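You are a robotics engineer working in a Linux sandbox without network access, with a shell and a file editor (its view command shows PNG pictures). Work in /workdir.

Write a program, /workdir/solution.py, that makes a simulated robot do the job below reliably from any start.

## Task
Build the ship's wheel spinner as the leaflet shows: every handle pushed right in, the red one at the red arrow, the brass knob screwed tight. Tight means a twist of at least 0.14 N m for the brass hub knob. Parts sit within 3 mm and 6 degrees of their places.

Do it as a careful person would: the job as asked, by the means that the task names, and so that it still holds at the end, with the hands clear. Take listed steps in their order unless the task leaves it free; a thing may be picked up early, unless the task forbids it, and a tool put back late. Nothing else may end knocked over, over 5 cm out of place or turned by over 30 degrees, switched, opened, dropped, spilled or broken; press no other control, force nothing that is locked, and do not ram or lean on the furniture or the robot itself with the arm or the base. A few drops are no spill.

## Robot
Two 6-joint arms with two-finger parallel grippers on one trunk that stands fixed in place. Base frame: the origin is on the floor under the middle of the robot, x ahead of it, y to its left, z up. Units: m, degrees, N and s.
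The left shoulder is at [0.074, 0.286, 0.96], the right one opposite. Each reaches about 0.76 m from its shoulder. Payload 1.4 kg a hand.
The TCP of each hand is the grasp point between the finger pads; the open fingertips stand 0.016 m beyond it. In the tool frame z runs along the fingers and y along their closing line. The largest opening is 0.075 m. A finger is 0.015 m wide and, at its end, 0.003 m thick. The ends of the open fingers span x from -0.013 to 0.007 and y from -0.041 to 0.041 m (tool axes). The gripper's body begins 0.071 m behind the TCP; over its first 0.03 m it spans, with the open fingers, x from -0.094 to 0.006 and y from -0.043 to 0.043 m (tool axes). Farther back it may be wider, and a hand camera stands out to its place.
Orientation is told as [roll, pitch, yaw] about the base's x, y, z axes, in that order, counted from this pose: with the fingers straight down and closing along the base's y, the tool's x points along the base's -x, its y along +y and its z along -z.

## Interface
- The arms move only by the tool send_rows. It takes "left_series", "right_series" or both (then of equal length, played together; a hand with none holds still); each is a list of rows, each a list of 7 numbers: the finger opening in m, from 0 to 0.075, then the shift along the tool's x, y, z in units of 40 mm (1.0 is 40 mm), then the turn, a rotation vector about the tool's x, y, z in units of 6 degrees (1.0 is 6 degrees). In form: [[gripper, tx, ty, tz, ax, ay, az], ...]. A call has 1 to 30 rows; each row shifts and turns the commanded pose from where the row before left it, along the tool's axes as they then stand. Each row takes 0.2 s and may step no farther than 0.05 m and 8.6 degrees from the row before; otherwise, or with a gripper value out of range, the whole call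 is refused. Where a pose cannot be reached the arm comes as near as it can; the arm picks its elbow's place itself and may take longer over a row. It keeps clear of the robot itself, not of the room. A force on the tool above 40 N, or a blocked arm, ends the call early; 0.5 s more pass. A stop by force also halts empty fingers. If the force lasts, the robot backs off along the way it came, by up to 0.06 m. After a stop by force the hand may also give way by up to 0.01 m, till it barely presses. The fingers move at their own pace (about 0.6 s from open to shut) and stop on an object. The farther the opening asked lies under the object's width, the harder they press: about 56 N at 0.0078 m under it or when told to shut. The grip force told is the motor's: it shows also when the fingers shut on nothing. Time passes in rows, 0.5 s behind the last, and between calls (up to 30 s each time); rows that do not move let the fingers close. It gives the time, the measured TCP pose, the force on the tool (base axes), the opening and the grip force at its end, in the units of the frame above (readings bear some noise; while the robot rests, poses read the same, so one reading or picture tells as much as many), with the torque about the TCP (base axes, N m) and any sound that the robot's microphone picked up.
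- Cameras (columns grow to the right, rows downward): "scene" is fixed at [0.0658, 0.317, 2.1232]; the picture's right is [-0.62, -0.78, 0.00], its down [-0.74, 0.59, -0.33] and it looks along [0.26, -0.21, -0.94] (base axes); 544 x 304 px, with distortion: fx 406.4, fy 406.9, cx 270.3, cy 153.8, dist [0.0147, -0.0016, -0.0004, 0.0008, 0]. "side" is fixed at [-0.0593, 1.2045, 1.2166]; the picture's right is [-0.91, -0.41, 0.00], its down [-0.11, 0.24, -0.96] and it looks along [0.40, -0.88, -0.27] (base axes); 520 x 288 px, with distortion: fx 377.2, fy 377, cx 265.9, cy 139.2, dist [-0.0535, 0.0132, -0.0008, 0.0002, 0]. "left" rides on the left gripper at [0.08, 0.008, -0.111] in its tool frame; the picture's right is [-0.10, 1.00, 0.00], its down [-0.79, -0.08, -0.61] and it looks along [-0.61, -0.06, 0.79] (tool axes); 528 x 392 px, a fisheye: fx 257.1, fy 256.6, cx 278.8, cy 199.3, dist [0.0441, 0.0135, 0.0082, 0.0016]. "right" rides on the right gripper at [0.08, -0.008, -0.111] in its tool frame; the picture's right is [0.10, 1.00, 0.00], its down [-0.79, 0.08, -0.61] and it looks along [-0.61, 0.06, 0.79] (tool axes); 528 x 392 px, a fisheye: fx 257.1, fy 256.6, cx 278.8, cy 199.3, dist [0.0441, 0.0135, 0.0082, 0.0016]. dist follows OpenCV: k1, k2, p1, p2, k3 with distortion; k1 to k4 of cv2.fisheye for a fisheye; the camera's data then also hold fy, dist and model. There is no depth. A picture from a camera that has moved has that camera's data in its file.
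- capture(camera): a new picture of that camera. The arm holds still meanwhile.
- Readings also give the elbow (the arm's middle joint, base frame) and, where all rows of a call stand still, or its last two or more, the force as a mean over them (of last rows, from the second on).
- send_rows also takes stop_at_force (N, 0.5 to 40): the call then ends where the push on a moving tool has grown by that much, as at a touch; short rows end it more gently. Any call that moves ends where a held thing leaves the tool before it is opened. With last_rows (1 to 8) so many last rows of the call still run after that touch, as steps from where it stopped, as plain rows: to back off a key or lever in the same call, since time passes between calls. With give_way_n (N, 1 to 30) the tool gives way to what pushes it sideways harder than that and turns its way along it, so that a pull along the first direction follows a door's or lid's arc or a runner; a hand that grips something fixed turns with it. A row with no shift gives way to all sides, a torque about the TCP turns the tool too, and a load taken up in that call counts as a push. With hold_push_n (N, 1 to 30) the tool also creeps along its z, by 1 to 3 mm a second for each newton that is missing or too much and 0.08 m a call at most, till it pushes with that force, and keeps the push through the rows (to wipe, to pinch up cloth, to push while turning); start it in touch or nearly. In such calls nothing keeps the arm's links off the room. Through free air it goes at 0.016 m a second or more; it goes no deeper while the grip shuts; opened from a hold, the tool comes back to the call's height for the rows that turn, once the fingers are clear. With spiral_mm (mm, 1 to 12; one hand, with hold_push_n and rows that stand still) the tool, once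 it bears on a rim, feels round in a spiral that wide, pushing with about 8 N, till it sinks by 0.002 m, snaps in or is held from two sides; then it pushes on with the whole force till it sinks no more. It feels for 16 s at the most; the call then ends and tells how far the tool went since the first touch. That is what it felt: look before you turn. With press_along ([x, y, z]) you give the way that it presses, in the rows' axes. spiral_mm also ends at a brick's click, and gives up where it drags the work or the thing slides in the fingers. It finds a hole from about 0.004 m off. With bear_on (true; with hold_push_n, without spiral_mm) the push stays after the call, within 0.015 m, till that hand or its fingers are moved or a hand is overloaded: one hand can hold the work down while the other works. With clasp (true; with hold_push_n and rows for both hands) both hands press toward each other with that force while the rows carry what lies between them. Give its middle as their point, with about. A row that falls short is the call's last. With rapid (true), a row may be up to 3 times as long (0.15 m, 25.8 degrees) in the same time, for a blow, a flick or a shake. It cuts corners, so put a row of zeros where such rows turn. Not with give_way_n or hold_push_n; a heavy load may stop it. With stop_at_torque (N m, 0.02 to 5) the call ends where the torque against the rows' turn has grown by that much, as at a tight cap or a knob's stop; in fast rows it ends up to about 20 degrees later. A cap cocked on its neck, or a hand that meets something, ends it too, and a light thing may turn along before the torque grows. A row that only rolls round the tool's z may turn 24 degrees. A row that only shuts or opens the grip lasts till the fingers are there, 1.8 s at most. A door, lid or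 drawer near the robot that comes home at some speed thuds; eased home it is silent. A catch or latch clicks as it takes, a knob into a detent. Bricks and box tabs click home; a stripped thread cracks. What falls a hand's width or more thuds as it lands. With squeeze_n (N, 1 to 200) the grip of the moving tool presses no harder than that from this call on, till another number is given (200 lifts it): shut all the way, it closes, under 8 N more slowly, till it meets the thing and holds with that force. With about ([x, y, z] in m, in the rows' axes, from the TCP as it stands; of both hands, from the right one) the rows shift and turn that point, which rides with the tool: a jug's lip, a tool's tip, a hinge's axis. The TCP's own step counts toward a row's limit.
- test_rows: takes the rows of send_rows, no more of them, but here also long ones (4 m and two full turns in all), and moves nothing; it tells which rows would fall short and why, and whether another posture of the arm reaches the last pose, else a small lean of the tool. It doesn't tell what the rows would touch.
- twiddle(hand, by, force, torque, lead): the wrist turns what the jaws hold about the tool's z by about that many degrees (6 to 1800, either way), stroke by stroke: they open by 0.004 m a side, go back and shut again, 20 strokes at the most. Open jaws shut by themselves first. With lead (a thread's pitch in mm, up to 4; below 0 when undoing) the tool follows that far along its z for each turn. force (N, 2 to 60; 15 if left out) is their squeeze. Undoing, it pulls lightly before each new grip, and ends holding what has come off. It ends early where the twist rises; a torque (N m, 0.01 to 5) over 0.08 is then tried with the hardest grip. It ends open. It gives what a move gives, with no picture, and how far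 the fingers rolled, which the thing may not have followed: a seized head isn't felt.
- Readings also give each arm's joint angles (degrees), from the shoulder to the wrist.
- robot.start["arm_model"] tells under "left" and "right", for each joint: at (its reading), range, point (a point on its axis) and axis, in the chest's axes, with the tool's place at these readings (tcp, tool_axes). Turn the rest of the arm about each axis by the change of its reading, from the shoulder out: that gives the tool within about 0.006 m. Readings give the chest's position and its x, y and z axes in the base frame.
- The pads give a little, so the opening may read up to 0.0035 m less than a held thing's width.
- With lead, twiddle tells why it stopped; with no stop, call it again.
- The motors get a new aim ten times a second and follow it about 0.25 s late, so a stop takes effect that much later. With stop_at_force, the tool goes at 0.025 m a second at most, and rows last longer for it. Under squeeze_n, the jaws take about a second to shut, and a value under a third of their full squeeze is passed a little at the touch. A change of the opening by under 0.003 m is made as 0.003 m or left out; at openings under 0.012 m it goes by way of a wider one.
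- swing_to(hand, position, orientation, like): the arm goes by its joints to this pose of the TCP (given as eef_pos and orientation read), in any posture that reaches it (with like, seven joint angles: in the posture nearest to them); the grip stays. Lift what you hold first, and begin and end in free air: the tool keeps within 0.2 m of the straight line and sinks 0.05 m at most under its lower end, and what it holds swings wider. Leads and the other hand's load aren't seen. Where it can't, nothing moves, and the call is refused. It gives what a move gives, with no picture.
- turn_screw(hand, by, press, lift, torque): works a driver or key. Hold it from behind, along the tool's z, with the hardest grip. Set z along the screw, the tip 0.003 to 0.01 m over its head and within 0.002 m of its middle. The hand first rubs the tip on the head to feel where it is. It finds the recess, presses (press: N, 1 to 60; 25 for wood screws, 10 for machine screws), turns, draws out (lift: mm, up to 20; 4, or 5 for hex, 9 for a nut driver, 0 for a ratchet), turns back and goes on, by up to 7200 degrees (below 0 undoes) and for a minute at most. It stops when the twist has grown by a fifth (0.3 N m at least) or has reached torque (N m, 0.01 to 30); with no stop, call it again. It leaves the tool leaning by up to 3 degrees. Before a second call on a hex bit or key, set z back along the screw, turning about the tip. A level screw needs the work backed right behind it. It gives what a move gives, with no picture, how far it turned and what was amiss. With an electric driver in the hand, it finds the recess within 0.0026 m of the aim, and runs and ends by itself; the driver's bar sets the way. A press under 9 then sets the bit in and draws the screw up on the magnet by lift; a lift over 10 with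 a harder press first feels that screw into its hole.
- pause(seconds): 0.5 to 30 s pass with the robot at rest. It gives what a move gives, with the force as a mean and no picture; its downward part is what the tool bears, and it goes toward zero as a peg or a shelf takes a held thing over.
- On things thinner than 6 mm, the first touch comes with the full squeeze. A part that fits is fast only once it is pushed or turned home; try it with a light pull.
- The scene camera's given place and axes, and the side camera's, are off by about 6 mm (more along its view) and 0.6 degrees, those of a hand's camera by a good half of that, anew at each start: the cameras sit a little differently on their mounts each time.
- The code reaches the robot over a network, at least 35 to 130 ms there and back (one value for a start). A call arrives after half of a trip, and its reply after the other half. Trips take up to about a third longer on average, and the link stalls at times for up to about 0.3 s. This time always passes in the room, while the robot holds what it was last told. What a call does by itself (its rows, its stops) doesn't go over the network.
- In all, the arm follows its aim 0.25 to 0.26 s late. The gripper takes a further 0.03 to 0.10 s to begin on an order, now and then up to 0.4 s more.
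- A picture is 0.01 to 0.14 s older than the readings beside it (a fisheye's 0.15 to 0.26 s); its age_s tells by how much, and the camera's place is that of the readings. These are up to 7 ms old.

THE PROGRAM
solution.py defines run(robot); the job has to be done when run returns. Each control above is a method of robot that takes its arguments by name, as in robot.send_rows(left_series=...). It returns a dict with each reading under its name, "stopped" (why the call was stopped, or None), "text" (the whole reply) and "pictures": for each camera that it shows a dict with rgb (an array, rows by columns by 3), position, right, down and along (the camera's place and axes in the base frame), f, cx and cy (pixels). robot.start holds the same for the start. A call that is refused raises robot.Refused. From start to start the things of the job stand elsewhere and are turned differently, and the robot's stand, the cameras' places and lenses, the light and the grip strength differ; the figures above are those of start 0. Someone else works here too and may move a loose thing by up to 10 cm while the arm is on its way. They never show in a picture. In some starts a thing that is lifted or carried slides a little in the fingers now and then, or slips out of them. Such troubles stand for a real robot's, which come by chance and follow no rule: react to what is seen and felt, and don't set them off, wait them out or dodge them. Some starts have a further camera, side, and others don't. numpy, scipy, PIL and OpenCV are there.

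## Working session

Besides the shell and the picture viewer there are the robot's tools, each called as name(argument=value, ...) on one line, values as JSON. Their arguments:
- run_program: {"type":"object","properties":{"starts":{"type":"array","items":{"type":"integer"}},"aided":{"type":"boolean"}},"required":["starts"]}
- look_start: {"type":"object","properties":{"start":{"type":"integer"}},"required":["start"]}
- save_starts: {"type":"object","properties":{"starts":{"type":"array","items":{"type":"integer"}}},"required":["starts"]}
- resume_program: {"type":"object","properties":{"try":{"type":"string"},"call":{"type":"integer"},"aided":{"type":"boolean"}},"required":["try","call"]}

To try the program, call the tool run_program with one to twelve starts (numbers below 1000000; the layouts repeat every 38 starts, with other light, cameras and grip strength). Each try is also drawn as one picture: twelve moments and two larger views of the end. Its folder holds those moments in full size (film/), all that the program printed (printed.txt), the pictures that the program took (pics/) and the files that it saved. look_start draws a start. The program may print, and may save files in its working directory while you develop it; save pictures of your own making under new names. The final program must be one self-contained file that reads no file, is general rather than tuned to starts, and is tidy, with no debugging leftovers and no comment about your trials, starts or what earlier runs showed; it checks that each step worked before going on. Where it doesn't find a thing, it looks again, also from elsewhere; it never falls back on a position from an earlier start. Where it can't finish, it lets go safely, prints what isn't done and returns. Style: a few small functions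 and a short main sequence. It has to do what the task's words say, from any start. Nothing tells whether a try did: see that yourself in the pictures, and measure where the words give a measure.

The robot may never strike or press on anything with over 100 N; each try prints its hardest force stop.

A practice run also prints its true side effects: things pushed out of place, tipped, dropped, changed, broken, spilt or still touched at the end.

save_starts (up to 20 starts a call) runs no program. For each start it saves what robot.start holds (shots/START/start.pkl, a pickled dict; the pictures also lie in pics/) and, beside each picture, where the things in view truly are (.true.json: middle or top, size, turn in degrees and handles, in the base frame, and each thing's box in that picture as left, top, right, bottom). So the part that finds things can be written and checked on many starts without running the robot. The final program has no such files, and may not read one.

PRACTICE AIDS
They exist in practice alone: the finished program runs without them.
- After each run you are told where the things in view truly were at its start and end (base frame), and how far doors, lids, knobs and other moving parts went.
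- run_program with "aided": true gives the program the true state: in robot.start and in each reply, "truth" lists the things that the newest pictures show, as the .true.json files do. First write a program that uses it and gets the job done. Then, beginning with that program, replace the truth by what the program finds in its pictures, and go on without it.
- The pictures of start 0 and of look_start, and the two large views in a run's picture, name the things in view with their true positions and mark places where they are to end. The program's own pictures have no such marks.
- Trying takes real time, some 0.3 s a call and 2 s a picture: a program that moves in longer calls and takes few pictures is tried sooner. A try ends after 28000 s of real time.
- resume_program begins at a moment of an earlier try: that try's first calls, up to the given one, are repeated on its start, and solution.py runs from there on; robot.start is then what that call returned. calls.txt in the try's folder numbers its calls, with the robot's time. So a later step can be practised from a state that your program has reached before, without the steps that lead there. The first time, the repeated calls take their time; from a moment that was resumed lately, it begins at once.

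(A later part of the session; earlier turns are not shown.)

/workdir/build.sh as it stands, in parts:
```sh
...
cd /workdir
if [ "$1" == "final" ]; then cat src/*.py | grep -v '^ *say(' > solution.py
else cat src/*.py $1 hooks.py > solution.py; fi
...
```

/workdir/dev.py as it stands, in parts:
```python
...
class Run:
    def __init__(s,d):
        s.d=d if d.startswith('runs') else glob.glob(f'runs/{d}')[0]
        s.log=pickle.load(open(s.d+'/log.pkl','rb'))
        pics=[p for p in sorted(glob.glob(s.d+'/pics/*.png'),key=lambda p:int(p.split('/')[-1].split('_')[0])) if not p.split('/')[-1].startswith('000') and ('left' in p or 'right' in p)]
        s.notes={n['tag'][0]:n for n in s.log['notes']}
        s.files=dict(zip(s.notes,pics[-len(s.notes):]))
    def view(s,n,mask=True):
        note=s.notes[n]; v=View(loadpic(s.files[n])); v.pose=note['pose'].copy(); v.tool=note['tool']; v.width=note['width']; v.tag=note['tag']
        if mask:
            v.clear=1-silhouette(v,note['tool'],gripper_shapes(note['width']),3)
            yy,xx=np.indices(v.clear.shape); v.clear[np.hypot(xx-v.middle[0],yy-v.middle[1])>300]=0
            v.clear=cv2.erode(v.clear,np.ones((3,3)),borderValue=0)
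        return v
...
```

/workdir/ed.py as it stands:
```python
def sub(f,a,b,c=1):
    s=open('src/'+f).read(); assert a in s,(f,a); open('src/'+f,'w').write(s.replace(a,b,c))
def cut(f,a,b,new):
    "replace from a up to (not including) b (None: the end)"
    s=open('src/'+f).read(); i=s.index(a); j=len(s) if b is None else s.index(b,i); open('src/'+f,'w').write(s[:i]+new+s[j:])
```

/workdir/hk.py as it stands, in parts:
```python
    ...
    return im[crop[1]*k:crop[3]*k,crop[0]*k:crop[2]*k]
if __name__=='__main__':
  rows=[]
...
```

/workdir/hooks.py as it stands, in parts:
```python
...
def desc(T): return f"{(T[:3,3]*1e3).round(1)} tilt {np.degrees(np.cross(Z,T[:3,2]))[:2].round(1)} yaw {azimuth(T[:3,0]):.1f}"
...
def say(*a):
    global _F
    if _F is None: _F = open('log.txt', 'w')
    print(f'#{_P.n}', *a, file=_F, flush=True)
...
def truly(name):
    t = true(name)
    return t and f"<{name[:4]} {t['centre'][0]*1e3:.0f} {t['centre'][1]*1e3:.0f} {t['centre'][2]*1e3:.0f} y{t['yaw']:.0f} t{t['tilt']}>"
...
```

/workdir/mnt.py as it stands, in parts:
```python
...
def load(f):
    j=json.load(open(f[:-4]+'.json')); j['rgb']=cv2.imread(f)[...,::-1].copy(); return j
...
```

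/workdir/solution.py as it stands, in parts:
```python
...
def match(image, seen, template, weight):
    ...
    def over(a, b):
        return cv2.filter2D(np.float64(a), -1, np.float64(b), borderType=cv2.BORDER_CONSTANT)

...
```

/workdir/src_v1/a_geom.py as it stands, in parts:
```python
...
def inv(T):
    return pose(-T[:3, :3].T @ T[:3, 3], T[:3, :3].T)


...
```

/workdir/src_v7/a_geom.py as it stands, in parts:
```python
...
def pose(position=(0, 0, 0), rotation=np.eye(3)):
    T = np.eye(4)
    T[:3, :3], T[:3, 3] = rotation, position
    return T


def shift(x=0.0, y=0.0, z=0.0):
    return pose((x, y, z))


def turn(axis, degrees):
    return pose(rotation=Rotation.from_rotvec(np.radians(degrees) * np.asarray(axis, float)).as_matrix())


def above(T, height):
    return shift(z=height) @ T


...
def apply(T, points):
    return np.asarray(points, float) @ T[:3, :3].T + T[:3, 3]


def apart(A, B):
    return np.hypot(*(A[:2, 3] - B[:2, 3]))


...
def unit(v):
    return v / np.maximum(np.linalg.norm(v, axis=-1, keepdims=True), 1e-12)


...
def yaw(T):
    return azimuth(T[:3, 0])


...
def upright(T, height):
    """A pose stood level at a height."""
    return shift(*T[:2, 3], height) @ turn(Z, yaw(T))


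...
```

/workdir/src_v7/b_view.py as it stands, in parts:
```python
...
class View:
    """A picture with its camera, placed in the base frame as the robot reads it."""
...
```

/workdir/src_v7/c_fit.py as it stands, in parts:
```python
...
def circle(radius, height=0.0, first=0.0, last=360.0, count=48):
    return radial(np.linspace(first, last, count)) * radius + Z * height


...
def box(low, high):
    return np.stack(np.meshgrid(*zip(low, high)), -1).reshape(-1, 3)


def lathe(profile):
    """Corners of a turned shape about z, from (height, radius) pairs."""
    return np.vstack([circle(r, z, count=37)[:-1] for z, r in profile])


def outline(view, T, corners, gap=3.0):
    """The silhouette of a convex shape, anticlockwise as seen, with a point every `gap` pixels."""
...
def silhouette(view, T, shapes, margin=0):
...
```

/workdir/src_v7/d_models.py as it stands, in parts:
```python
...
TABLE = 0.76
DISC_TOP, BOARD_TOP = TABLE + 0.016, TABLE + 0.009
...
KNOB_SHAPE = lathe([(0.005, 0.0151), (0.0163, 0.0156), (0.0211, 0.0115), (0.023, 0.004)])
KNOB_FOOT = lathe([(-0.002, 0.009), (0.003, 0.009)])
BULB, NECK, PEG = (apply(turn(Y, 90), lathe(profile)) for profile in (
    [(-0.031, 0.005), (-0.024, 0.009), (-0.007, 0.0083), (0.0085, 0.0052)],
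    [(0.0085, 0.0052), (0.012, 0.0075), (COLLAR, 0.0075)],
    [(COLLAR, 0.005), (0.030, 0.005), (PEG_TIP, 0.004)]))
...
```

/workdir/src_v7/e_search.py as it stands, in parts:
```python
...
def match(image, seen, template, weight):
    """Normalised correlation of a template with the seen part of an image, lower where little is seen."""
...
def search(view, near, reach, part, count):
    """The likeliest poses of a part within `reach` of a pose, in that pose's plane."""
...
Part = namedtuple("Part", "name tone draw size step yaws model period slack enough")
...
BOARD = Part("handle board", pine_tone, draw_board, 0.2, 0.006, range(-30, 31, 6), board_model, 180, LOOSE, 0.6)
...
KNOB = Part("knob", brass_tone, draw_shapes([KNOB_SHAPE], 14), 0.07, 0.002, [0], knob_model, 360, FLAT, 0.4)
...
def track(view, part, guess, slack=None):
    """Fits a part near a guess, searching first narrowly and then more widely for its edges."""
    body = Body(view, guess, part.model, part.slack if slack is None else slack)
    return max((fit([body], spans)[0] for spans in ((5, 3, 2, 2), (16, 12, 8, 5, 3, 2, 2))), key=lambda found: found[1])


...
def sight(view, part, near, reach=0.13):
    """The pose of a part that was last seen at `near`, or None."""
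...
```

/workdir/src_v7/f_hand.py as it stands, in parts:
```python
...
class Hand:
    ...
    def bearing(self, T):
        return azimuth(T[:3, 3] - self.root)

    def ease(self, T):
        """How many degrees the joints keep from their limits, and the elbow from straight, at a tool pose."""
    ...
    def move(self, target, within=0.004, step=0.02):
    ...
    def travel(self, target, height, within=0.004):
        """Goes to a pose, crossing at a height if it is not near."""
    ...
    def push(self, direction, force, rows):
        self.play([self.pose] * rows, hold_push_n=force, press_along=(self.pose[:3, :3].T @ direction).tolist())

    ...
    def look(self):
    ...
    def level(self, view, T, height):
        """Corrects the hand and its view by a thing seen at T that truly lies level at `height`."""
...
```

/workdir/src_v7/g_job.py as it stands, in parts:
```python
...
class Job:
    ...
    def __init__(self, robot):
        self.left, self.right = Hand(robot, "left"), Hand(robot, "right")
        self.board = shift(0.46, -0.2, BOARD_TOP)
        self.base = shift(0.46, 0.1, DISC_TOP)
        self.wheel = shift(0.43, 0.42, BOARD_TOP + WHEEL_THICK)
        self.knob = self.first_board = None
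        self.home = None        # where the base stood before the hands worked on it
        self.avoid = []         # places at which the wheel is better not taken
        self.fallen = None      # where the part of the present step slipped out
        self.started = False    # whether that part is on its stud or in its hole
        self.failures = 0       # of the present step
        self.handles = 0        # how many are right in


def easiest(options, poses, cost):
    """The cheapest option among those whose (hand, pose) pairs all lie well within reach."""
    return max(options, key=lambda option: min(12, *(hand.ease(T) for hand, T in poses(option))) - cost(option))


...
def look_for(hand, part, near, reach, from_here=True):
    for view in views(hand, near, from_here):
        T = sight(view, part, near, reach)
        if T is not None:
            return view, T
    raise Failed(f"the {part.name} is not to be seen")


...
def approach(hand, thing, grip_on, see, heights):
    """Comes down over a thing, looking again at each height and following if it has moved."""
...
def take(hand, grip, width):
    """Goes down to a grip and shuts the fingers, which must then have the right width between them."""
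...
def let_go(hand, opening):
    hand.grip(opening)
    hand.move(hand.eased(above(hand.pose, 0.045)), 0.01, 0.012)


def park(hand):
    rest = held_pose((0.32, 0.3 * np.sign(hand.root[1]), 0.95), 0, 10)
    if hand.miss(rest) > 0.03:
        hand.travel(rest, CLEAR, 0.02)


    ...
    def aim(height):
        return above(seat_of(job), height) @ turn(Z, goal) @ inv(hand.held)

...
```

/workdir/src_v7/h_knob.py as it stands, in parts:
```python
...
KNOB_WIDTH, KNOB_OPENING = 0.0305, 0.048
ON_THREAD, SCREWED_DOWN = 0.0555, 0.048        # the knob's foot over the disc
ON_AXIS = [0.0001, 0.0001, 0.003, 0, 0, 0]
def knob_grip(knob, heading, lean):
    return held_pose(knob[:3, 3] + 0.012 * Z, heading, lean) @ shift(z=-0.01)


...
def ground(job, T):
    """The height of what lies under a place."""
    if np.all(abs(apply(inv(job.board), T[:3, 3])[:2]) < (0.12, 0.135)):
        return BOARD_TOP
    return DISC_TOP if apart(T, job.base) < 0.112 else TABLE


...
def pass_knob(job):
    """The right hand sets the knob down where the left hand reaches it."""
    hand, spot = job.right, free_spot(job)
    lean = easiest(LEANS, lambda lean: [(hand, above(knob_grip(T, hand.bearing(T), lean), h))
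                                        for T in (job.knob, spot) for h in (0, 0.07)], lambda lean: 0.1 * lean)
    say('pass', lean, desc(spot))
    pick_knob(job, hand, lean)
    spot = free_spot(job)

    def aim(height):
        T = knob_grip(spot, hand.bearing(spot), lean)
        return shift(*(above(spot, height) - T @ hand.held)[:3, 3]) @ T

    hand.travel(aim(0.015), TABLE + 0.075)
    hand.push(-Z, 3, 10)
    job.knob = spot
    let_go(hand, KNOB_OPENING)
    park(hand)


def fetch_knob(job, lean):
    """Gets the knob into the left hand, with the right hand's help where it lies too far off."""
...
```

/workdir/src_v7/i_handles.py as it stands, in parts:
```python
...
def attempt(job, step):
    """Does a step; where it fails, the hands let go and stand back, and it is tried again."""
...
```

View /workdir/v/a.png

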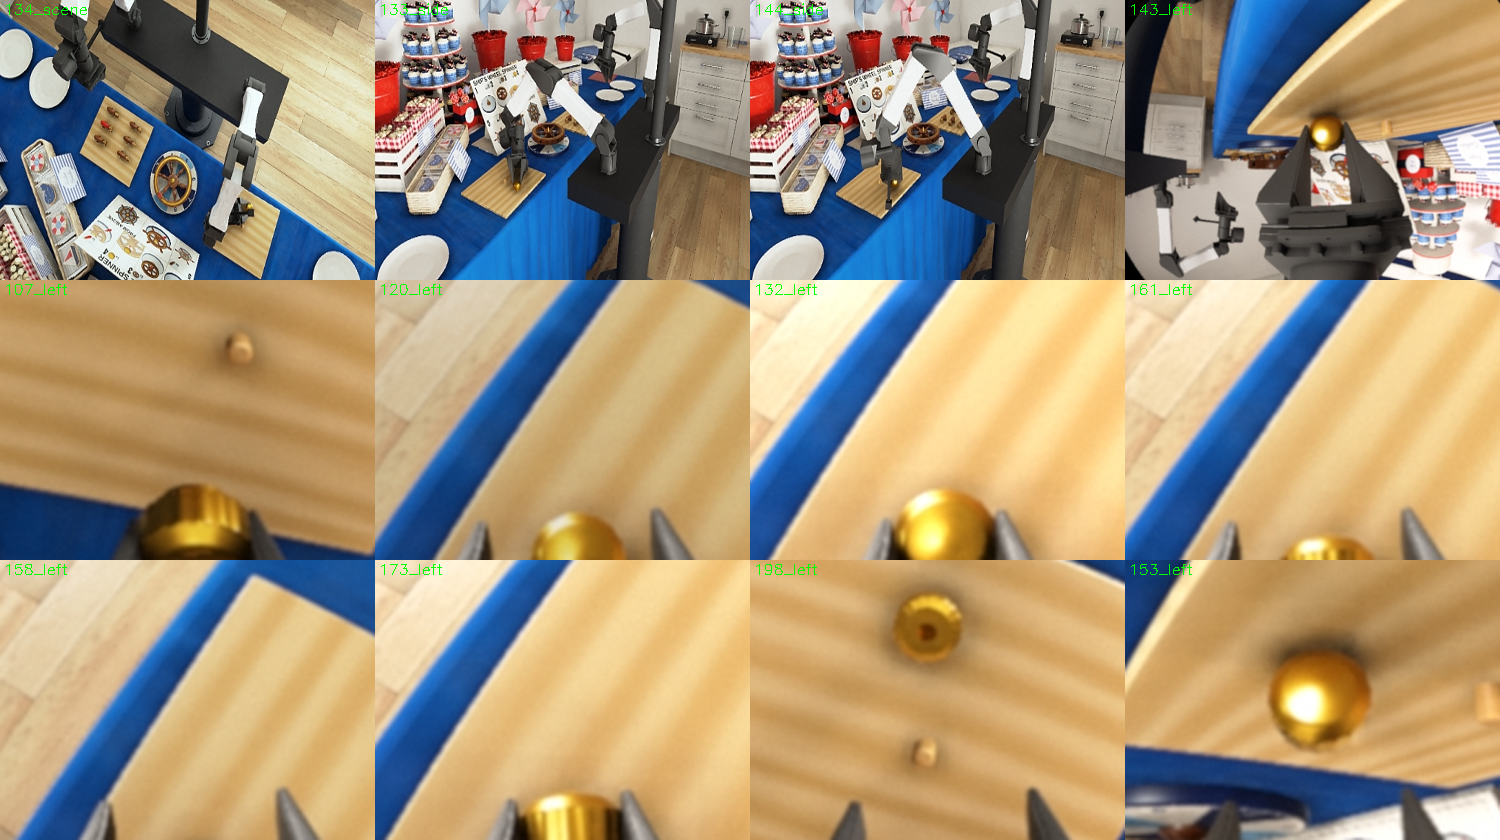

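```bash
cd /workdir && python3 - <<'EOF'
import pickle, numpy as np
L=pickle.load(open('runs/064_start296/log.pkl','rb'))
for n,k,a,r in L['calls']:
    if n in (108,109,117,118,119,120,126,147,148,155,156,157,158,164): print(n,k,{x:y for x,y in a.items() if 'series' not in x and 'along' not in x}, r.get('left_eef_pos'), r.get('left_orientation'), r.get('left_wrist_force'), r.get('left_torque'), r.get('left_joint angles'))
EOF
sed -n 1,135p src/h_knob.py | grep -n "say\|^def " | head -30; grep -n "board = sight" -A3 src/g_job.py
python3 - <<'EOF'
import cv2, numpy as np
d='/workdir/runs/064_start296/pics/'
def c(n,box,w=250):
    i=cv2.imread(d+n+'.png')[box[1]:box[3],box[0]:box[2]]; i=cv2.resize(i,(w,250),interpolation=cv2.INTER_CUBIC); cv2.putText(i,n,(3,14),0,.5,(0,255,0),1); return i
L=(220,140,340,260)
cv2.imwrite('/workdir/v/a.png',np.hstack([c(n+'_left',L) for n in ('102','132','158','161','173','183')]))
EOF
```

```text
108 send_rows {} [0.3839, 0.4586, 0.7888] [-2.3, 45.5, -54.5] [-6.2, -1.6, 33.8] [-2.13, -2.7, -0.54] [-5.6, 61.0, 0.0, 79.1, 69.0, 126.7, -49.3]
109 send_rows {} [0.3871, 0.4597, 0.7878] [-2.6, 45.1, -55.1] [-5.7, -1.4, 33.8] [-2.35, -2.5, -0.55] [-5.7, 61.2, 0.0, 78.5, 68.9, 126.6, -50.1]
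117 send_rows {} [0.3734, 0.473, 0.8093] [-1.5, -43.4, -51.6] [-2.9, -3.9, 0.9] [0.11, 0.08, 0.04] [-42.1, 32.4, 0.0, 107.5, 45.6, 46.9, -96.4]
118 send_rows {} [0.376, 0.4698, 0.8065] [-1.6, -45.5, -51.7] [0.6, 0.6, 0.4] [0.04, 0.07, -0.03] [-42.3, 33.5, 0.0, 107.4, 45.5, 44.9, -97.2]
119 send_rows {'hold_push_n': 3} [0.3764, 0.468, 0.7929] [-1.5, -45.8, -51.8] [-1.2, 2.1, 4.9] [0.06, 0.07, 0.01] [-42.2, 35.3, 0.0, 108.4, 42.6, 44.5, -97.2]
120 pause {'seconds': 0.5} [0.3764, 0.4679, 0.7929] [-1.5, -45.8, -51.7] [-1.7, 0.7, 5.8] [0.05, 0.12, 0.0] [-42.2, 35.3, 0.0, 108.4, 42.6, 44.5, -97.2]
126 capture {'camera': 'left'} None None None None None
147 send_rows {} [0.3873, 0.4467, 0.7889] [-2.7, 45.4, -54.8] [-8.6, 1.3, 33.6] [-2.09, -2.84, -0.57] [-4.0, 61.8, 0.0, 77.5, 71.0, 125.7, -47.7]
148 send_rows {} [0.3887, 0.4475, 0.7874] [-2.4, 44.9, -55.0] [2.5, 2.3, 31.5] [-2.32, -1.48, 0.66] [-4.1, 61.5, 0.0, 78.0, 69.9, 125.7, -48.4]
155 send_rows {} [0.3888, 0.4444, 0.8131] [-2.2, 43.1, -53.9] [-2.8, 0.5, -1.0] [-0.05, -0.03, -0.01] [-4.2, 57.2, 0.0, 78.5, 72.6, 124.0, -48.4]
156 send_rows {} [0.3796, 0.4609, 0.8078] [-1.9, -43.7, -51.5] [0.3, 1.6, -0.9] [0.04, 0.15, 0.05] [-40.1, 32.0, 0.0, 108.7, 43.5, 46.5, -94.0]
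157 send_rows {'hold_push_n': 3} [0.3793, 0.4593, 0.7931] [-2.2, -43.8, -51.5] [-0.3, 1.6, 1.0] [0.02, 0.05, -0.01] [-40.0, 34.0, 0.0, 109.6, 40.9, 46.3, -94.1]
158 pause {'seconds': 0.5} [0.3793, 0.4592, 0.7928] [-2.1, -43.8, -51.6] [-0.7, -0.1, 0.1] [0.01, 0.02, -0.03] [-40.0, 34.0, 0.0, 109.6, 40.7, 46.3, -94.1]
164 capture {'camera': 'left'} None None None None None
10:def knob_grip(knob, heading, lean):
14:def on_axle(job, height):
18:def ground(job, T):
25:def see_board(job, hand, view):
33:def landmarks(job, place):
39:def along_sight(camera, T, height):
45:def find_knob(job, hand, from_here=True):
51:                say('  knob', desc(job.knob), truly('brass'))
56:def knob_heading(job, hand, lean):
70:def pick_knob(job, hand, lean):
74:        say('heading', round(heading - hand.bearing(job.knob)))
81:    say('  held', desc(hand.held))
84:def free_spot(job):
102:def pass_knob(job):
107:    say('pass', lean, desc(spot))
122:def fetch_knob(job, lean):
205:    board = sight(view.without(job.wheel, WHEEL_SHAPES), BOARD, shift(*job.wheel[:2, 3], BOARD_TOP))
206-    if board is not None:
207-        job.avoid.append(board)
208-    for _ in range(3):
```

View /workdir/v/a.png

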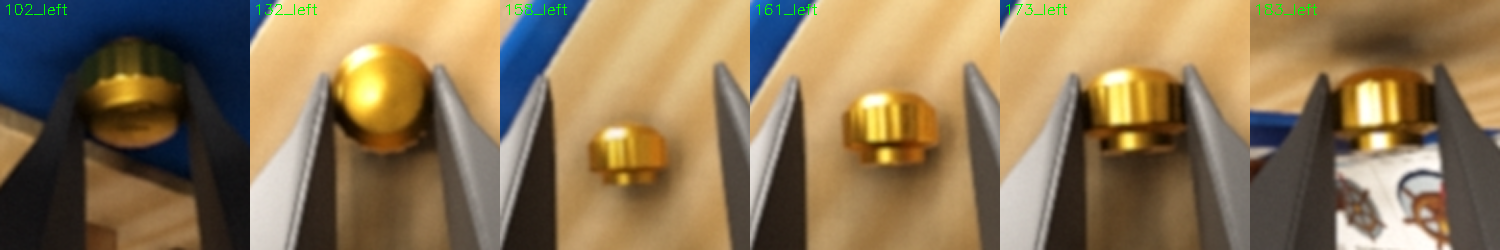

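```bash
cd /workdir && cat lg.py | head -30; ls runs/*/log.pkl | wc -l; grep -n "def knob_model" -B1 -A8 src/d_models.py; grep -n "^KNOB\b\|^KNOB =\|^HANDLE =" src/e_search.py; sed -n 45,135p src/h_knob.py | grep -n "say(" ; nproc
```

```text
# lg.py run [from to] : the log without the fit lines
import sys,glob,re
d=sorted(glob.glob('runs/'+sys.argv[1]+'*'))
a,b=(int(sys.argv[2]),int(sys.argv[3])) if len(sys.argv)>3 else (0,1e9)
pat=sys.argv[4] if len(sys.argv)>4 else r'^#\d+ (?!   )'
for r in d:
    if len(d)>1: print('--',r)
    for l in open(r+'/log.txt'):
        m=re.match(r'#(\d+)',l)
        if m and a<=int(m[1])<=b and re.search(pat,l): print(re.sub(r' +',' ',l.rstrip()).replace('[ ','[')[:190])
142
103-
104:def knob_model(view, T):
105-    """The knob's outline, and the near side of its shoulder."""
106-    near = azimuth(apply(inv(T), view.pose[:3, 3]))
107-    return [(outline(view, T, KNOB_SHAPE, 2), brassiness, 1 - silhouette(view, T, [KNOB_FOOT], 1)),
108-            (circle(0.0155, 0.0163, near - 55, near + 55, 16), greenness, None)]
82:KNOB = Part("knob", brass_tone, draw_shapes([KNOB_SHAPE], 14), 0.07, 0.002, [0], knob_model, 360, FLAT, 0.4)
83:HANDLE = Part("handle", brown_tone, draw_shapes([BULB, NECK], 8), 0.05, 0.002, range(0, 360, 15),
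7:                say('  knob', desc(job.knob), truly('brass'))
30:        say('heading', round(heading - hand.bearing(job.knob)))
37:    say('  held', desc(hand.held))
63:    say('pass', lean, desc(spot))
2
```

```bash
cd /workdir && python3 - <<'EOF'
from ed import *
sub('d_models.py', "KNOB_FOOT = lathe([(-0.002, 0.009), (0.003, 0.009)])\n",
"""KNOB_FOOT = lathe([(-0.002, 0.009), (0.003, 0.009)])
KNOB_STEM = lathe([(0, 0.009), (0.005, 0.009)])
ON_HEAD, ON_SIDE = shift(z=0.023) @ turn(Y, 180), shift(z=0.0156) @ turn(Y, 90) @ shift(z=-0.0115)
""")
sub('d_models.py', """            (circle(0.0155, 0.0163, near - 55, near + 55, 16), greenness, None)]
""", """            (circle(0.0155, 0.0163, near - 55, near + 55, 16), greenness, None)]


def fallen_knob_model(attitude):
    \"\"\"A knob that does not stand on its stem: its outline, and its hole where that faces the camera.\"\"\"
    def model(view, T):
        T = T @ attitude
        lines = [(outline(view, T, shape, 2), brassiness, 1 - silhouette(view, T, [other], 1))
                 for shape, other in ((KNOB_SHAPE, KNOB_STEM), (KNOB_STEM, KNOB_SHAPE))]
        if unit(apply(inv(T), view.pose[:3, 3]))[2] < -0.3:
            lines.append((circle(0.0035, count=24), lightness, None))
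        return [(apply(attitude, points), measure, free) for points, measure, free in lines]
    return model
""")
sub('e_search.py', "HANDLE = Part(", """UPTURNED_KNOB, TIPPED_KNOB = (KNOB._replace(model=fallen_knob_model(attitude)) for attitude in (ON_HEAD, ON_SIDE))
HANDLE = Part(""")
EOF
cat > fl2.py <<'EOF'
import pickle, json, glob, sys, re, time
exec(''.join(l for f in sorted(glob.glob('src/*.py')) for l in open(f) if not re.match(r' *say\(', l)))
def pic(path):
    j=json.load(open(path[:-4]+'.json')); j['rgb']=cv2.imread(path)[...,::-1]; return j
def views_of(run):
    L=pickle.load(open(run+'/log.pkl','rb'))
    caps=[(n,a['camera']) for n,k,a,r in L['calls'] if k=='capture']
    fs=sorted((f for f in glob.glob(run+'/pics/*.png') if not f.split('/')[-1].startswith('000_')),key=lambda f:int(f.split('/')[-1].split('_')[0]))
    names=dict(zip(caps,fs)); last={}
    for f in L['fits']:
        if f['model']=='knob_model' and f['T'][2,3]<0.78: last[f['tag']]=f
    for tag,f in last.items():
        if tag not in names or not names[tag].endswith(tag[1]+'.png'): continue
        v=View(pic(names[tag])); v.pose=f['pose']; v.clear=np.float32(cv2.imdecode(f['clear'],0)>0)
        yield names[tag],v,f['T'],f['q']
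def shares(v,T):
    side=max(((*track(v,TIPPED_KNOB,T@turn(Z,a)),) for a in range(0,360,30)),key=lambda f:f[1])
    return track(v,KNOB,T)[1],track(v,UPTURNED_KNOB,T)[1],side[1],yaw(side[0])
def show(name,v,T):
    e=v.pose[:3,3]-T[:3,3]; print(name[5:].replace('/pics',''),'d %.0f el %.0f'%(np.linalg.norm(e)*1e3,np.degrees(np.arcsin(unit(e)[2]))),'up %.2f head %.2f side %.2f yaw %.0f'%shares(v,T),flush=True)
if __name__=='__main__':
    for name,v,T,q in views_of('runs/064_start296'): show(name,v,T)
    for n in ('064_start296/pics/198_left','063_start296/pics/110_right','063_start296/pics/115_right','063_start296/pics/118_right','063_start296/pics/141_left','063_start296/pics/144_left','063_start296/pics/361_left','063_start296/pics/358_left'):
        v=View(pic('runs/'+n+'.png')); v.clear[:]=1
        near=shift(0.386,0.444,BOARD_TOP) if '198' in n else shift(0.56,-0.13,BOARD_TOP) if 'right' in n else shift(0.375,-0.015,TABLE)
        show('runs/'+n,v,search(v,near,0.06,KNOB,1)[0])
EOF
time python3 fl2.py
```

```text
064_start296/066_right.png d 291 el 56 up 0.74 head 0.59 side 0.77 yaw -177
064_start296/071_right.png d 206 el 55 up 0.59 head 0.53 side 0.69 yaw -146
064_start296/074_right.png d 178 el 48 up 0.77 head 0.60 side 0.63 yaw -178
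064_start296/079_right.png d 157 el 40 up 0.80 head 0.47 side 0.49 yaw 179
064_start296/094_left.png d 212 el 53 up 0.96 head 0.56 side 0.69 yaw 150
064_start296/097_left.png d 181 el 46 up 0.90 head 0.65 side 0.66 yaw 146
064_start296/102_left.png d 159 el 39 up 0.88 head 0.52 side 0.47 yaw 118
064_start296/116_left.png d 238 el 84 up 0.74 head 0.54 side 0.58 yaw 147
064_start296/120_left.png d 197 el 82 up 0.71 head 0.56 side 0.56 yaw -30
064_start296/158_left.png d 234 el 85 up 0.37 head 0.34 side 0.78 yaw 126
064_start296/161_left.png d 196 el 82 up 0.34 head 0.27 side 0.70 yaw 126
064_start296/198_left d 270 el 77 up 0.82 head 0.82 side 0.58 yaw 151
063_start296/110_right d 298 el 51 up 0.98 head 0.92 side 0.85 yaw 149
063_start296/115_right d 199 el 53 up 0.83 head 0.85 side 0.75 yaw -147
063_start296/118_right d 170 el 43 up 0.69 head 0.88 side 0.56 yaw -160
063_start296/141_left d 211 el 61 up 0.79 head 0.83 side 0.71 yaw -178
063_start296/144_left d 183 el 55 up 0.71 head 0.72 side 0.64 yaw 126
063_start296/361_left d 188 el 51 up 0.57 head 0.70 side 0.64 yaw 39
063_start296/358_left d 222 el 58 up 0.70 head 0.86 side 0.63 yaw 63
real	0m32.392s
user	0m32.161s
sys	0m0.384s
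```

```bash
cd /workdir && python3 - <<'EOF'
import shutil
for f in ('d_models.py','e_search.py'): shutil.copy('src_v7/'+f,'src/'+f)
from ed import *
sub('d_models.py', "KNOB_FOOT = lathe([(-0.002, 0.009), (0.003, 0.009)])\n",
"""KNOB_FOOT = lathe([(-0.002, 0.009), (0.003, 0.009)])
TIPPED_SHAPES = [apply(shift(-0.0115, 0, 0.0156) @ turn(Y, 90), shape) for shape in (KNOB_SHAPE, KNOB_FOOT + 0.002 * Z)]
""")
sub('d_models.py', """            (circle(0.0155, 0.0163, near - 55, near + 55, 16), greenness, None)]
""", """            (circle(0.0155, 0.0163, near - 55, near + 55, 16), greenness, None)]


def tipped_knob_model(view, T):
    return [(outline(view, T, shape, 2), brassiness, 1 - silhouette(view, T, [other], 1))
            for shape, other in (TIPPED_SHAPES, TIPPED_SHAPES[::-1])]
""")
sub('e_search.py', "HANDLE = Part(", """TIPPED_KNOB = KNOB._replace(model=tipped_knob_model)
HANDLE = Part(""")
sub('g_job.py', "        self.knob = self.first_board = None\n", """        self.wheel_board = shift(0.43, 0.42, BOARD_TOP)
        self.knob = self.first_board = None
""")
sub('h_knob.py', """    if np.all(abs(apply(inv(job.board), T[:3, 3])[:2]) < (0.12, 0.135)):
""", """    if any(np.all(abs(apply(inv(board), T[:3, 3])[:2]) < (0.12, 0.135)) for board in (job.board, job.wheel_board)):
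""")
sub('h_knob.py', '''def landmarks(job, place):
    """The ways to level a hand near a place, the better one first."""
''', '''def see_wheel_board(job, hand, view):
    board = sight(view, BOARD, job.wheel_board)
    if board is not None:
        job.wheel_board = hand.level(view, board, BOARD_TOP)
    return board is not None


def landmarks(job, place):
    """The ways to level a hand near a place, the better one first."""
    if apart(place, job.wheel_board) < 0.15:
        return see_wheel_board, see_spinner
''')
cut('h_knob.py', "    spot = free_spot(job)\n\n    def aim(height):", "def fetch_knob", '''    spot = free_spot(job)
    set_knob_down(job, hand, spot, hand.bearing(spot), lean)
    park(hand)


''')
sub('h_knob.py', "def free_spot(job):", '''def set_knob_down(job, hand, spot, heading, lean):
    T = knob_grip(spot, heading, lean)
    way = apply(above(spot, 0.015), KNOB_MIDDLE) - apply(T @ hand.held, KNOB_MIDDLE)
    hand.travel(shift(*way) @ T, TABLE + 0.075)
    hand.push(-Z, 3, 14)
    job.knob = spot
    let_go(hand, KNOB_OPENING)


def free_spot(job):''')
sub('h_knob.py', "ON_THREAD, SCREWED", "KNOB_MIDDLE = 0.012 * Z\nQUARTER_TURN = (-38, 50)                       # from lean to lean, with the hand's body and camera clear of a board\nON_THREAD, SCREWED")
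sub('h_knob.py', "knob[:3, 3] + 0.012 * Z", "knob[:3, 3] + KNOB_MIDDLE")
EOF
cat > exp/flip.py <<'EOF'


# ======== experiment: tip the knob
def fit_knob(job):
    hand = job.left
    fetch_knob(job, 20)
    attempt(job, flip_test)

def flip_test(job):
    hand = job.left
    job.wheel_board = hand.level(*look_for(hand, BOARD, job.wheel_board, 0.2, False), BOARD_TOP)
    spot = job.wheel_board @ shift(-0.075, -0.015)
    heading = easiest(hand.bearing(spot) + np.arange(-110, -50, 5),
                      lambda h: [(hand, above(knob_grip(spot, h, lean), z)) for lean in QUARTER_TURN for z in (0, 0.07)],
                      lambda h: 0.05 * abs(h + 70))
    say('heading', heading, [round(hand.ease(above(knob_grip(spot, heading, lean), z))) for lean in QUARTER_TURN for z in (0, 0.07)])
    set_knob_down(job, hand, spot, heading, 20)
    def see(T):
        view = hand.look()
        b = see_wheel_board(job, hand, view)
        T = upright(T, BOARD_TOP)
        fits = [track(view, KNOB, T)] + [track(view, TIPPED_KNOB, shift(*T[:3, 3]) @ turn(Z, heading + a)) for a in (0, 180)]
        K = max(fits, key=lambda f: f[1])[0]
        say('  SEE', k, b, [round(f[1], 2) for f in fits], desc(K), truly('brass'))
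        return K
    for k in range(5):
        hand.move(above(knob_grip(job.knob, heading, 20), 0.035)); job.knob = see(job.knob)
        job.knob = approach(hand, job.knob, lambda T: knob_grip(T, heading, QUARTER_TURN[0]), see, (0.06, 0.03))
        if k == 4: break
        take(hand, knob_grip(job.knob, heading, QUARTER_TURN[0]), KNOB_WIDTH)
        say('  FORCE', _P.last['left_wrist_force'])
        hand.held = inv(hand.pose) @ job.knob
        hand.move(above(hand.pose, 0.03), 0.01)
        set_knob_down(job, hand, spot, heading, QUARTER_TURN[1])
    print('end of the test'); raise SystemExit
_run1 = run
def run(robot):
    try: _run1(robot)
    except SystemExit: pass
EOF
./build.sh exp/flip.py
```

```text
1704 solution.py
```

run_program(starts=[8,13,26,3], aided=true)

```text
start 8: the program ran to its end; ended at 280 s after 210 calls; force stops 0; side effects: none; picture: runs/065_start8/film.png
truly, at the start (base frame, m): numbered spinner base middle [0.415, 0.215, 0.797], turned 93.0 degrees; ship wheel middle [0.453, 0.556, 0.78], turned 61.0 degrees; wheel handle middle [0.357, -0.031, 0.788], turned 173.0 degrees; wheel handle middle [0.359, -0.156, 0.788], turned 173.0 degrees; wheel handle middle [0.415, -0.03, 0.788], turned 173.0 degrees; red wheel handle middle [0.417, -0.155, 0.788], turned 173.0 degrees; wheel handle middle [0.473, -0.029, 0.788], turned 173.0 degrees; wheel handle middle [0.475, -0.154, 0.788], turned 173.0 degrees; brass hub knob middle [0.525, -0.061, 0.781], turned -89.0 degrees; handle board middle [0.438, -0.093, 0.773], turned -89.0 degrees; spinner leaflet middle [0.72, 0.23, 0.893], turned -90.0 degrees; striped menu card middle [0.677, -0.204, 0.799], turned -121.0 degrees; wheel board middle [0.453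, 0.556, 0.771], turned -89.0 degrees; side plate middle [0.43, -0.49, 0.77], turned -90.0 degrees
truly, at the end (base frame, m): numbered spinner base middle [0.415, 0.215, 0.797], turned 93.0 degrees; ship wheel middle [0.415, 0.215, 0.811], turned 4.0 degrees; wheel handle middle [0.357, -0.031, 0.788], turned -179.0 degrees; wheel handle middle [0.36, -0.156, 0.788], turned -179.0 degrees; wheel handle middle [0.415, -0.03, 0.788], turned -179.0 degrees; red wheel handle middle [0.418, -0.155, 0.788], turned -179.0 degrees; wheel handle middle [0.473, -0.029, 0.788], turned -179.0 degrees; wheel handle middle [0.476, -0.154, 0.788], turned -179.0 degrees; brass hub knob middle [0.375, 0.541, 0.781], turned -73.0 degrees; wheel board middle [0.453, 0.556, 0.771], turned -89.0 degrees; side plate middle [0.43, -0.49, 0.77], turned -90.0 degrees; handle board middle [0.438, -0.093, 0.773], turned -89.0 degrees; striped menu card middle [0.694, 0.606, 0.802], turned -55.0 degrees; wrapped whale biscuit middle [0.648, 0.797, 0.813], turned -54.0 degrees; wrapped lifebuoy biscuit middle [0.717, 0.7, 0.813], turned -55.0 degrees; wrapped whale biscuit middle [0.65, 0.797, 0.795], turned -56.0 degrees
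end of the test
calls 210 cpu 38 robot time 279.9

start 13: the program ran to its end; ended at 269 s after 186 calls; force stops 0; side effects: none; picture: runs/065_start13/film.png
truly, at the start (base frame, m): numbered spinner base middle [0.514, 0.115, 0.797], turned -80.0 degrees; ship wheel middle [0.441, 0.46, 0.78], turned -115.0 degrees; wheel handle middle [0.414, -0.155, 0.788], turned 177.0 degrees; wheel handle middle [0.424, -0.279, 0.788], turned 177.0 degrees; wheel handle middle [0.472, -0.15, 0.788], turned 177.0 degrees; red wheel handle middle [0.482, -0.275, 0.788], turned 177.0 degrees; wheel handle middle [0.529, -0.146, 0.788], turned 177.0 degrees; wheel handle middle [0.539, -0.27, 0.788], turned 177.0 degrees; brass hub knob middle [0.584, -0.175, 0.781], turned -85.0 degrees; side plate middle [0.48, -0.59, 0.77], turned -90.0 degrees; wheel board middle [0.491, 0.452, 0.771], turned -89.0 degrees; handle board middle [0.499, -0.211, 0.773], turned -85.0 degrees
truly, at the end (base frame, m): numbered spinner base middle [0.514, 0.115, 0.797], turned -80.0 degrees; ship wheel middle [0.514, 0.115, 0.811], turned -163.0 degrees; wheel handle middle [0.414, -0.155, 0.788], turned -179.0 degrees; wheel handle middle [0.424, -0.279, 0.788], turned -179.0 degrees; wheel handle middle [0.472, -0.15, 0.788], turned -179.0 degrees; red wheel handle middle [0.482, -0.275, 0.788], turned -179.0 degrees; wheel handle middle [0.529, -0.146, 0.788], turned -179.0 degrees; wheel handle middle [0.539, -0.27, 0.788], turned -179.0 degrees; brass hub knob middle [0.419, 0.437, 0.781], turned -73.0 degrees; wheel board middle [0.492, 0.452, 0.771], turned -89.0 degrees; handle board middle [0.499, -0.211, 0.773], turned -85.0 degrees; striped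 menu card middle [0.744, 0.506, 0.802], turned -55.0 degrees; side plate middle [0.48, -0.59, 0.77], turned -90.0 degrees; wrapped whale biscuit middle [0.698, 0.697, 0.813], turned -54.0 degrees; wrapped lifebuoy biscuit middle [0.766, 0.6, 0.813], turned -55.0 degrees; wrapped whale biscuit middle [0.7, 0.697, 0.795], turned -56.0 degrees
end of the test
calls 186 cpu 35 robot time 268.9

start 26: the program ran to its end; ended at 260 s after 168 calls; force stops 0; side effects: none; picture: runs/065_start26/film.png
truly, at the start (base frame, m): numbered spinner base middle [0.396, 0.038, 0.797], turned -91.0 degrees; ship wheel middle [0.36, 0.334, 0.78], turned -22.0 degrees; wheel handle middle [0.329, -0.224, 0.788], turned 167.0 degrees; wheel handle middle [0.318, -0.348, 0.788], turned 167.0 degrees; wheel handle middle [0.387, -0.229, 0.788], turned 167.0 degrees; red wheel handle middle [0.375, -0.353, 0.788], turned 167.0 degrees; wheel handle middle [0.445, -0.234, 0.788], turned 167.0 degrees; wheel handle middle [0.433, -0.359, 0.788], turned 167.0 degrees; brass hub knob middle [0.484, -0.264, 0.781], turned -78.0 degrees; handle board middle [0.403, -0.294, 0.773], turned -95.0 degrees; striped menu card middle [0.627, -0.404, 0.799], turned -121.0 degrees; wheel board middle [0.398, 0.339, 0.771], turned -90.0 degrees; spinner leaflet middle [0.67, 0.03, 0.893], turned -90.0 degrees; side plate middle [0.38, -0.69, 0.77], turned -90.0 degrees; wrapped lifebuoy biscuit middle [0.644, -0.537, 0.831], turned -119.0 degrees; wrapped lifebuoy biscuit middle [0.645, -0.536, 0.813], turned -122.0 degrees
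truly, at the end (base frame, m): numbered spinner base middle [0.396, 0.038, 0.797], turned -91.0 degrees; ship wheel middle [0.396, 0.038, 0.811], turned -58.0 degrees; wheel handle middle [0.329, -0.224, 0.788], turned 174.0 degrees; wheel handle middle [0.318, -0.348, 0.788], turned 174.0 degrees; wheel handle middle [0.387, -0.229, 0.788], turned 174.0 degrees; red wheel handle middle [0.375, -0.353, 0.788], turned 174.0 degrees; wheel handle middle [0.445, -0.234, 0.788], turned 174.0 degrees; wheel handle middle [0.433, -0.359, 0.788], turned 174.0 degrees; brass hub knob middle [0.322, 0.329, 0.781], turned -53.0 degrees; wheel board middle [0.398, 0.339, 0.771], turned -90.0 degrees; handle board middle [0.403, -0.294, 0.773], turned -95.0 degrees; striped menu card middle [0.644, 0.406, 0.802], turned -55.0 degrees; striped menu card middle [0.627, -0.404, 0.799], turned -121.0 degrees; wrapped lifebuoy biscuit middle [0.666, 0.5, 0.813], turned -55.0 degrees; wrapped whale biscuit middle [0.598, 0.597, 0.813], turned -54.0 degrees; wrapped sailboat biscuit middle [0.668, 0.501, 0.795], turned -52.0 degrees
end of the test
calls 168 cpu 39 robot time 259.8

start 3: the program ran to its end; ended at 234 s after 161 calls; force stops 0; side effects: none; picture: runs/065_start3/film.png
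truly, at the start (base frame, m): numbered spinner base middle [0.371, 0.093, 0.797], turned 130.0 degrees; ship wheel middle [0.37, 0.449, 0.78], turned 156.0 degrees; wheel handle middle [0.332, -0.152, 0.788], turned 172.0 degrees; wheel handle middle [0.332, -0.277, 0.788], turned 172.0 degrees; wheel handle middle [0.39, -0.152, 0.788], turned 172.0 degrees; red wheel handle middle [0.39, -0.277, 0.788], turned 172.0 degrees; wheel handle middle [0.448, -0.152, 0.788], turned 172.0 degrees; wheel handle middle [0.448, -0.277, 0.788], turned 172.0 degrees; brass hub knob middle [0.515, -0.19, 0.781], turned 177.0 degrees; handle board middle [0.412, -0.215, 0.773], turned -90.0 degrees; striped menu card middle [0.627, -0.354, 0.799], turned -121.0 degrees; spinner leaflet middle [0.67, 0.08, 0.893], turned -90.0 degrees; wrapped lifebuoy biscuit middle [0.644, -0.487, 0.831], turned -119.0 degrees; wrapped whale biscuit middle [0.704, -0.385, 0.831], turned -119.0 degrees; wrapped lifebuoy biscuit middle [0.645, -0.486, 0.813], turned -122.0 degrees; wheel board middle [0.412, 0.415, 0.771], turned -90.0 degrees
truly, at the end (base frame, m): numbered spinner base middle [0.371, 0.093, 0.797], turned 130.0 degrees; ship wheel middle [0.371, 0.093, 0.811], turned 107.0 degrees; wheel handle middle [0.332, -0.152, 0.788], turned 179.0 degrees; wheel handle middle [0.332, -0.277, 0.788], turned 179.0 degrees; wheel handle middle [0.39, -0.152, 0.788], turned 179.0 degrees; red wheel handle middle [0.39, -0.277, 0.788], turned 179.0 degrees; wheel handle middle [0.448, -0.152, 0.788], turned 179.0 degrees; wheel handle middle [0.448, -0.277, 0.788], turned 179.0 degrees; brass hub knob middle [0.337, 0.409, 0.781], turned 163.0 degrees; wheel board middle [0.412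, 0.415, 0.771], turned -90.0 degrees; handle board middle [0.412, -0.215, 0.773], turned -90.0 degrees; striped menu card middle [0.644, 0.456, 0.802], turned -55.0 degrees; striped menu card middle [0.627, -0.354, 0.799], turned -121.0 degrees; wrapped whale biscuit middle [0.597, 0.647, 0.813], turned -54.0 degrees; wrapped whale biscuit middle [0.599, 0.648, 0.795], turned -56.0 degrees; wrapped lifebuoy biscuit middle [0.666, 0.55, 0.813], turned -55.0 degrees
end of the test
calls 161 cpu 31 robot time 234.2
```

```bash
cd /workdir && cp solution_062.py solution.py && for d in runs/065_*; do echo $d; grep -h "SEE\|FORCE\|FAILED\|heading.*\[" $d/log.txt | sed -e 's/np.float64//g' -e 's/tilt.*yaw//' -e 's/ \+/ /g' | cut -c1-120; done
```

```text
runs/065_start13
#106 heading -58.73244838383716 [26, 15, 18, 18]
#113 SEE 0 True [(0.84), (0.66), (0.61)] [415.6 437. 769. ] 1.4 <bras 416 433 781 y-74 t0>
#117 SEE 0 True [(0.7), (0.42), (0.43)] [412.1 432.8 769. ] 1.7 <bras 416 433 781 y-74 t0>
#121 SEE 0 True [(0.52), (0.36), (0.37)] [412. 432.5 769. ] 1.6 <bras 416 433 781 y-74 t0>
#123 FORCE [5.1, -0.7, 0.6]
#131 SEE 1 True [(0.49), (0.79), (0.86)] [420.1 439.6 769. ] 120.3 <bras 419 435 784 y-149 t90>
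#134 SEE 1 True [(0.41), (0.59), (0.72)] [416. 434.8 769. ] 122.5 <bras 419 435 784 y-149 t90>
#137 SEE 1 True [(0.34), (0.62), (0.68)] [415.5 434.9 769. ] 120.5 <bras 419 435 784 y-149 t90>
#139 FORCE [3.0, -0.4, 0.3]
#147 SEE 2 True [(0.44), (0.64), (0.71)] [415. 445.2 769. ] 124.2 <bras 417 438 781 y136 t180>
#150 SEE 2 True [(0.75), (0.49), (0.45)] [413.3 437.5 769. ] 124.4 <bras 417 438 781 y136 t180>
#153 SEE 2 True [(0.52), (0.45), (0.46)] [413.4 437.3 769. ] 124.1 <bras 417 438 781 y136 t180>
#155 FORCE [5.8, -0.5, -0.2]
#163 SEE 3 True [(0.32), (0.63), (0.62)] [417.7 438.3 769. ] -59.7 <bras 418 434 784 y-149 t90>
#166 SEE 3 True [(0.34), (0.67), (0.46)] [413.6 434.3 769. ] -57.7 <bras 418 434 784 y-149 t90>
#169 SEE 3 True [(0.3), (0.59), (0.35)] [413.4 433.5 769. ] -57.7 <bras 418 434 784 y-149 t90>
#171 FORCE [2.2, 0.6, 2.2]
#179 SEE 4 True [(0.8), (0.64), (0.51)] [418.6 440.8 769. ] 0.8 <bras 419 437 781 y-73 t0>
#182 SEE 4 True [(0.71), (0.38), (0.47)] [415. 436.3 769. ] 0.8 <bras 419 437 781 y-73 t0>
#186 SEE 4 True [(0.56), (0.33), (0.32)] [414.9 435.8 769. ] 0.7 <bras 419 437 781 y-73 t0>
runs/065_start26
#88 heading -69.48473387275108 [35, 22, 15, 15]
#96 SEE 0 True [(0.66), (0.78), (0.75)] [320.7 330.2 769. ] -66.0 <bras 323 327 781 y-55 t0>
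#99 SEE 0 True [(0.51), (0.38), (0.39)] [322.4 326.5 769. ] -66.2 <bras 323 327 781 y-55 t0>
#102 SEE 0 True [(0.51), (0.34), (0.29)] [322.6 326.8 769. ] -66.2 <bras 323 327 781 y-55 t0>
#104 FORCE [-1.0, 1.5, 2.0]
#112 SEE 1 True [(0.48), (0.68), (0.8)] [321.9 330. 769. ] 114.9 <bras 322 331 785 y21 t90>
#115 SEE 1 True [(0.35), (0.66), (0.74)] [321.6 331.1 769. ] 112.0 <bras 322 331 785 y21 t90>
#118 SEE 1 True [(0.38), (0.58), (0.72)] [321.1 331.4 769. ] 112.6 <bras 322 331 785 y21 t90>
#120 FORCE [-0.6, 0.2, -0.4]
#129 SEE 2 True [(0.49), (0.63), (0.7)] [319.4 332. 769. ] 116.6 <bras 321 330 781 y97 t180>
#132 SEE 2 True [(0.56), (0.5), (0.49)] [321. 330.5 769. ] 117.1 <bras 321 330 781 y97 t180>
#135 SEE 2 True [(0.51), (0.42), (0.51)] [321.4 330.6 769. ] 117.1 <bras 321 330 781 y97 t180>
#137 FORCE [1.2, 0.5, 0.5]
#145 SEE 3 True [(0.42), (0.73), (0.58)] [320.8 328.4 769. ] -66.5 <bras 321 330 785 y21 t90>
#148 SEE 3 True [(0.28), (0.6), (0.4)] [320.3 330.9 769. ] -64.7 <bras 321 330 785 y21 t90>
#151 SEE 3 True [(0.27), (0.53), (0.34)] [320.4 330.9 769. ] -67.8 <bras 321 330 785 y21 t90>
#153 FORCE [0.7, -1.0, 0.5]
#162 SEE 4 True [(0.68), (0.69), (0.76)] [319.9 333.2 769. ] 116.1 <bras 322 329 781 y-53 t0>
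#165 SEE 4 True [(0.53), (0.39), (0.36)] [322. 330.2 769. ] 115.9 <bras 322 329 781 y-53 t0>
#168 SEE 4 True [(0.53), (0.37), (0.34)] [322. 329.5 769. ] 115.7 <bras 322 329 781 y-53 t0>
runs/065_start3
#82 heading -60.3296196827969 [32, 20, 15, 15]
#90 SEE 0 True [(0.75), (0.71), (0.64)] [337.2 397.4 769. ] 0.3 <bras 339 398 781 y-154 t0>
#93 SEE 0 True [(0.56), (0.36), (0.38)] [343.8 396.3 769. ] 0.3 <bras 339 398 781 y-154 t0>
#96 SEE 0 True [(0.53), (0.43), (0.34)] [343.8 396.1 769. ] 0.3 <bras 339 398 781 y-154 t0>
#98 FORCE [-2.8, 0.3, 2.0]
#107 SEE 1 True [(0.47), (0.62), (0.73)] [331.1 397.6 769. ] 120.7 <bras 333 399 785 y-149 t90>
#110 SEE 1 True [(0.28), (0.41), (0.53)] [337.8 398.2 769. ] 114.6 <bras 333 399 785 y-149 t90>
#113 SEE 1 True [(0.26), (0.49), (0.47)] [337.1 397. 769. ] -61.1 <bras 333 399 785 y-149 t90>
#115 FORCE [1.1, 0.8, 0.7]
#123 SEE 2 True [(0.47), (0.59), (0.62)] [332.5 412. 769. ] 123.8 <bras 337 409 781 y-114 t180>
#126 SEE 2 True [(0.57), (0.43), (0.52)] [341.5 408.3 769. ] 123.5 <bras 337 409 781 y-114 t180>
#129 SEE 2 True [(0.53), (0.35), (0.46)] [341.8 408.1 769. ] 123.2 <bras 337 409 781 y-114 t180>
#131 FORCE [-0.7, -0.1, 0.1]
#139 SEE 3 True [(0.39), (0.56), (0.6)] [340. 410. 769.] 119.6 <bras 342 408 785 y-150 t90>
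#142 SEE 3 True [(0.3), (0.63), (0.47)] [346.3 407.4 769. ] -60.2 <bras 342 408 785 y-150 t90>
#145 SEE 3 True [(0.27), (0.56), (0.36)] [346.7 406.9 769. ] -60.0 <bras 342 408 785 y-150 t90>
#147 FORCE [-2.1, -0.2, 2.5]
#155 SEE 4 True [(0.79), (0.8), (0.7)] [333.5 411.8 769. ] -60.5 <bras 337 409 781 y163 t0>
#158 SEE 4 True [(0.57), (0.39), (0.3)] [341.6 407. 769. ] -60.2 <bras 337 409 781 y163 t0>
#161 SEE 4 True [(0.55), (0.41), (0.38)] [342.1 407.5 769. ] -60.2 <bras 337 409 781 y163 t0>
runs/065_start8
#126 heading -48.04306222368697 [26, 16, 12, 12]
#134 SEE 0 True [(0.81), (0.64), (0.7)] [374.1 536.3 769. ] 4.6 <bras 375 537 781 y-74 t0>
#137 SEE 0 True [(0.84), (0.47), (0.49)] [373.6 536.1 769. ] 4.2 <bras 375 537 781 y-74 t0>
#140 SEE 0 True [(0.61), (0.42), (0.36)] [374.1 535.9 769. ] 4.0 <bras 375 537 781 y-74 t0>
#142 FORCE [-4.2, -1.3, 1.6]
#151 SEE 1 True [(0.5), (0.66), (0.72)] [380.7 542.3 769. ] 130.2 <bras 380 543 785 y-139 t90>
#154 SEE 1 True [(0.33), (0.51), (0.66)] [379. 541.9 769. ] 132.1 <bras 380 543 785 y-139 t90>
#157 SEE 1 True [(0.29), (0.48), (0.5)] [378.5 541.1 769. ] 133.7 <bras 380 543 785 y-139 t90>
#159 FORCE [-4.6, -0.8, 1.6]
#168 SEE 2 True [(0.47), (0.7), (0.59)] [373.9 541.9 769. ] -54.8 <bras 375 541 781 y140 t180>
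#171 SEE 2 True [(0.62), (0.49), (0.49)] [373.2 540.1 769. ] -54.7 <bras 375 541 781 y140 t180>
#174 SEE 2 True [(0.52), (0.46), (0.41)] [374.1 540.1 769. ] -54.8 <bras 375 541 781 y140 t180>
#179 FORCE [5.5, 0.8, 0.2]
#187 SEE 3 True [(0.37), (0.64), (0.6)] [377.4 541.6 769. ] -45.6 <bras 377 543 785 y-139 t90>
#190 SEE 3 True [(0.3), (0.68), (0.39)] [375.4 542.3 769. ] -47.5 <bras 377 543 785 y-139 t90>
#193 SEE 3 True [(0.27), (0.61), (0.38)] [375.3 541.9 769. ] -47.1 <bras 377 543 785 y-139 t90>
#195 FORCE [0.3, -0.5, 0.5]
#204 SEE 4 True [(0.8), (0.77), (0.68)] [374.8 539.7 769. ] 1.4 <bras 375 541 781 y-73 t0>
#207 SEE 4 True [(0.78), (0.43), (0.47)] [373.9 540.2 769. ] 1.4 <bras 375 541 781 y-73 t0>
#210 SEE 4 True [(0.6), (0.42), (0.41)] [373.8 539.6 769. ] 1.3 <bras 375 541 781 y-73 t0>
```

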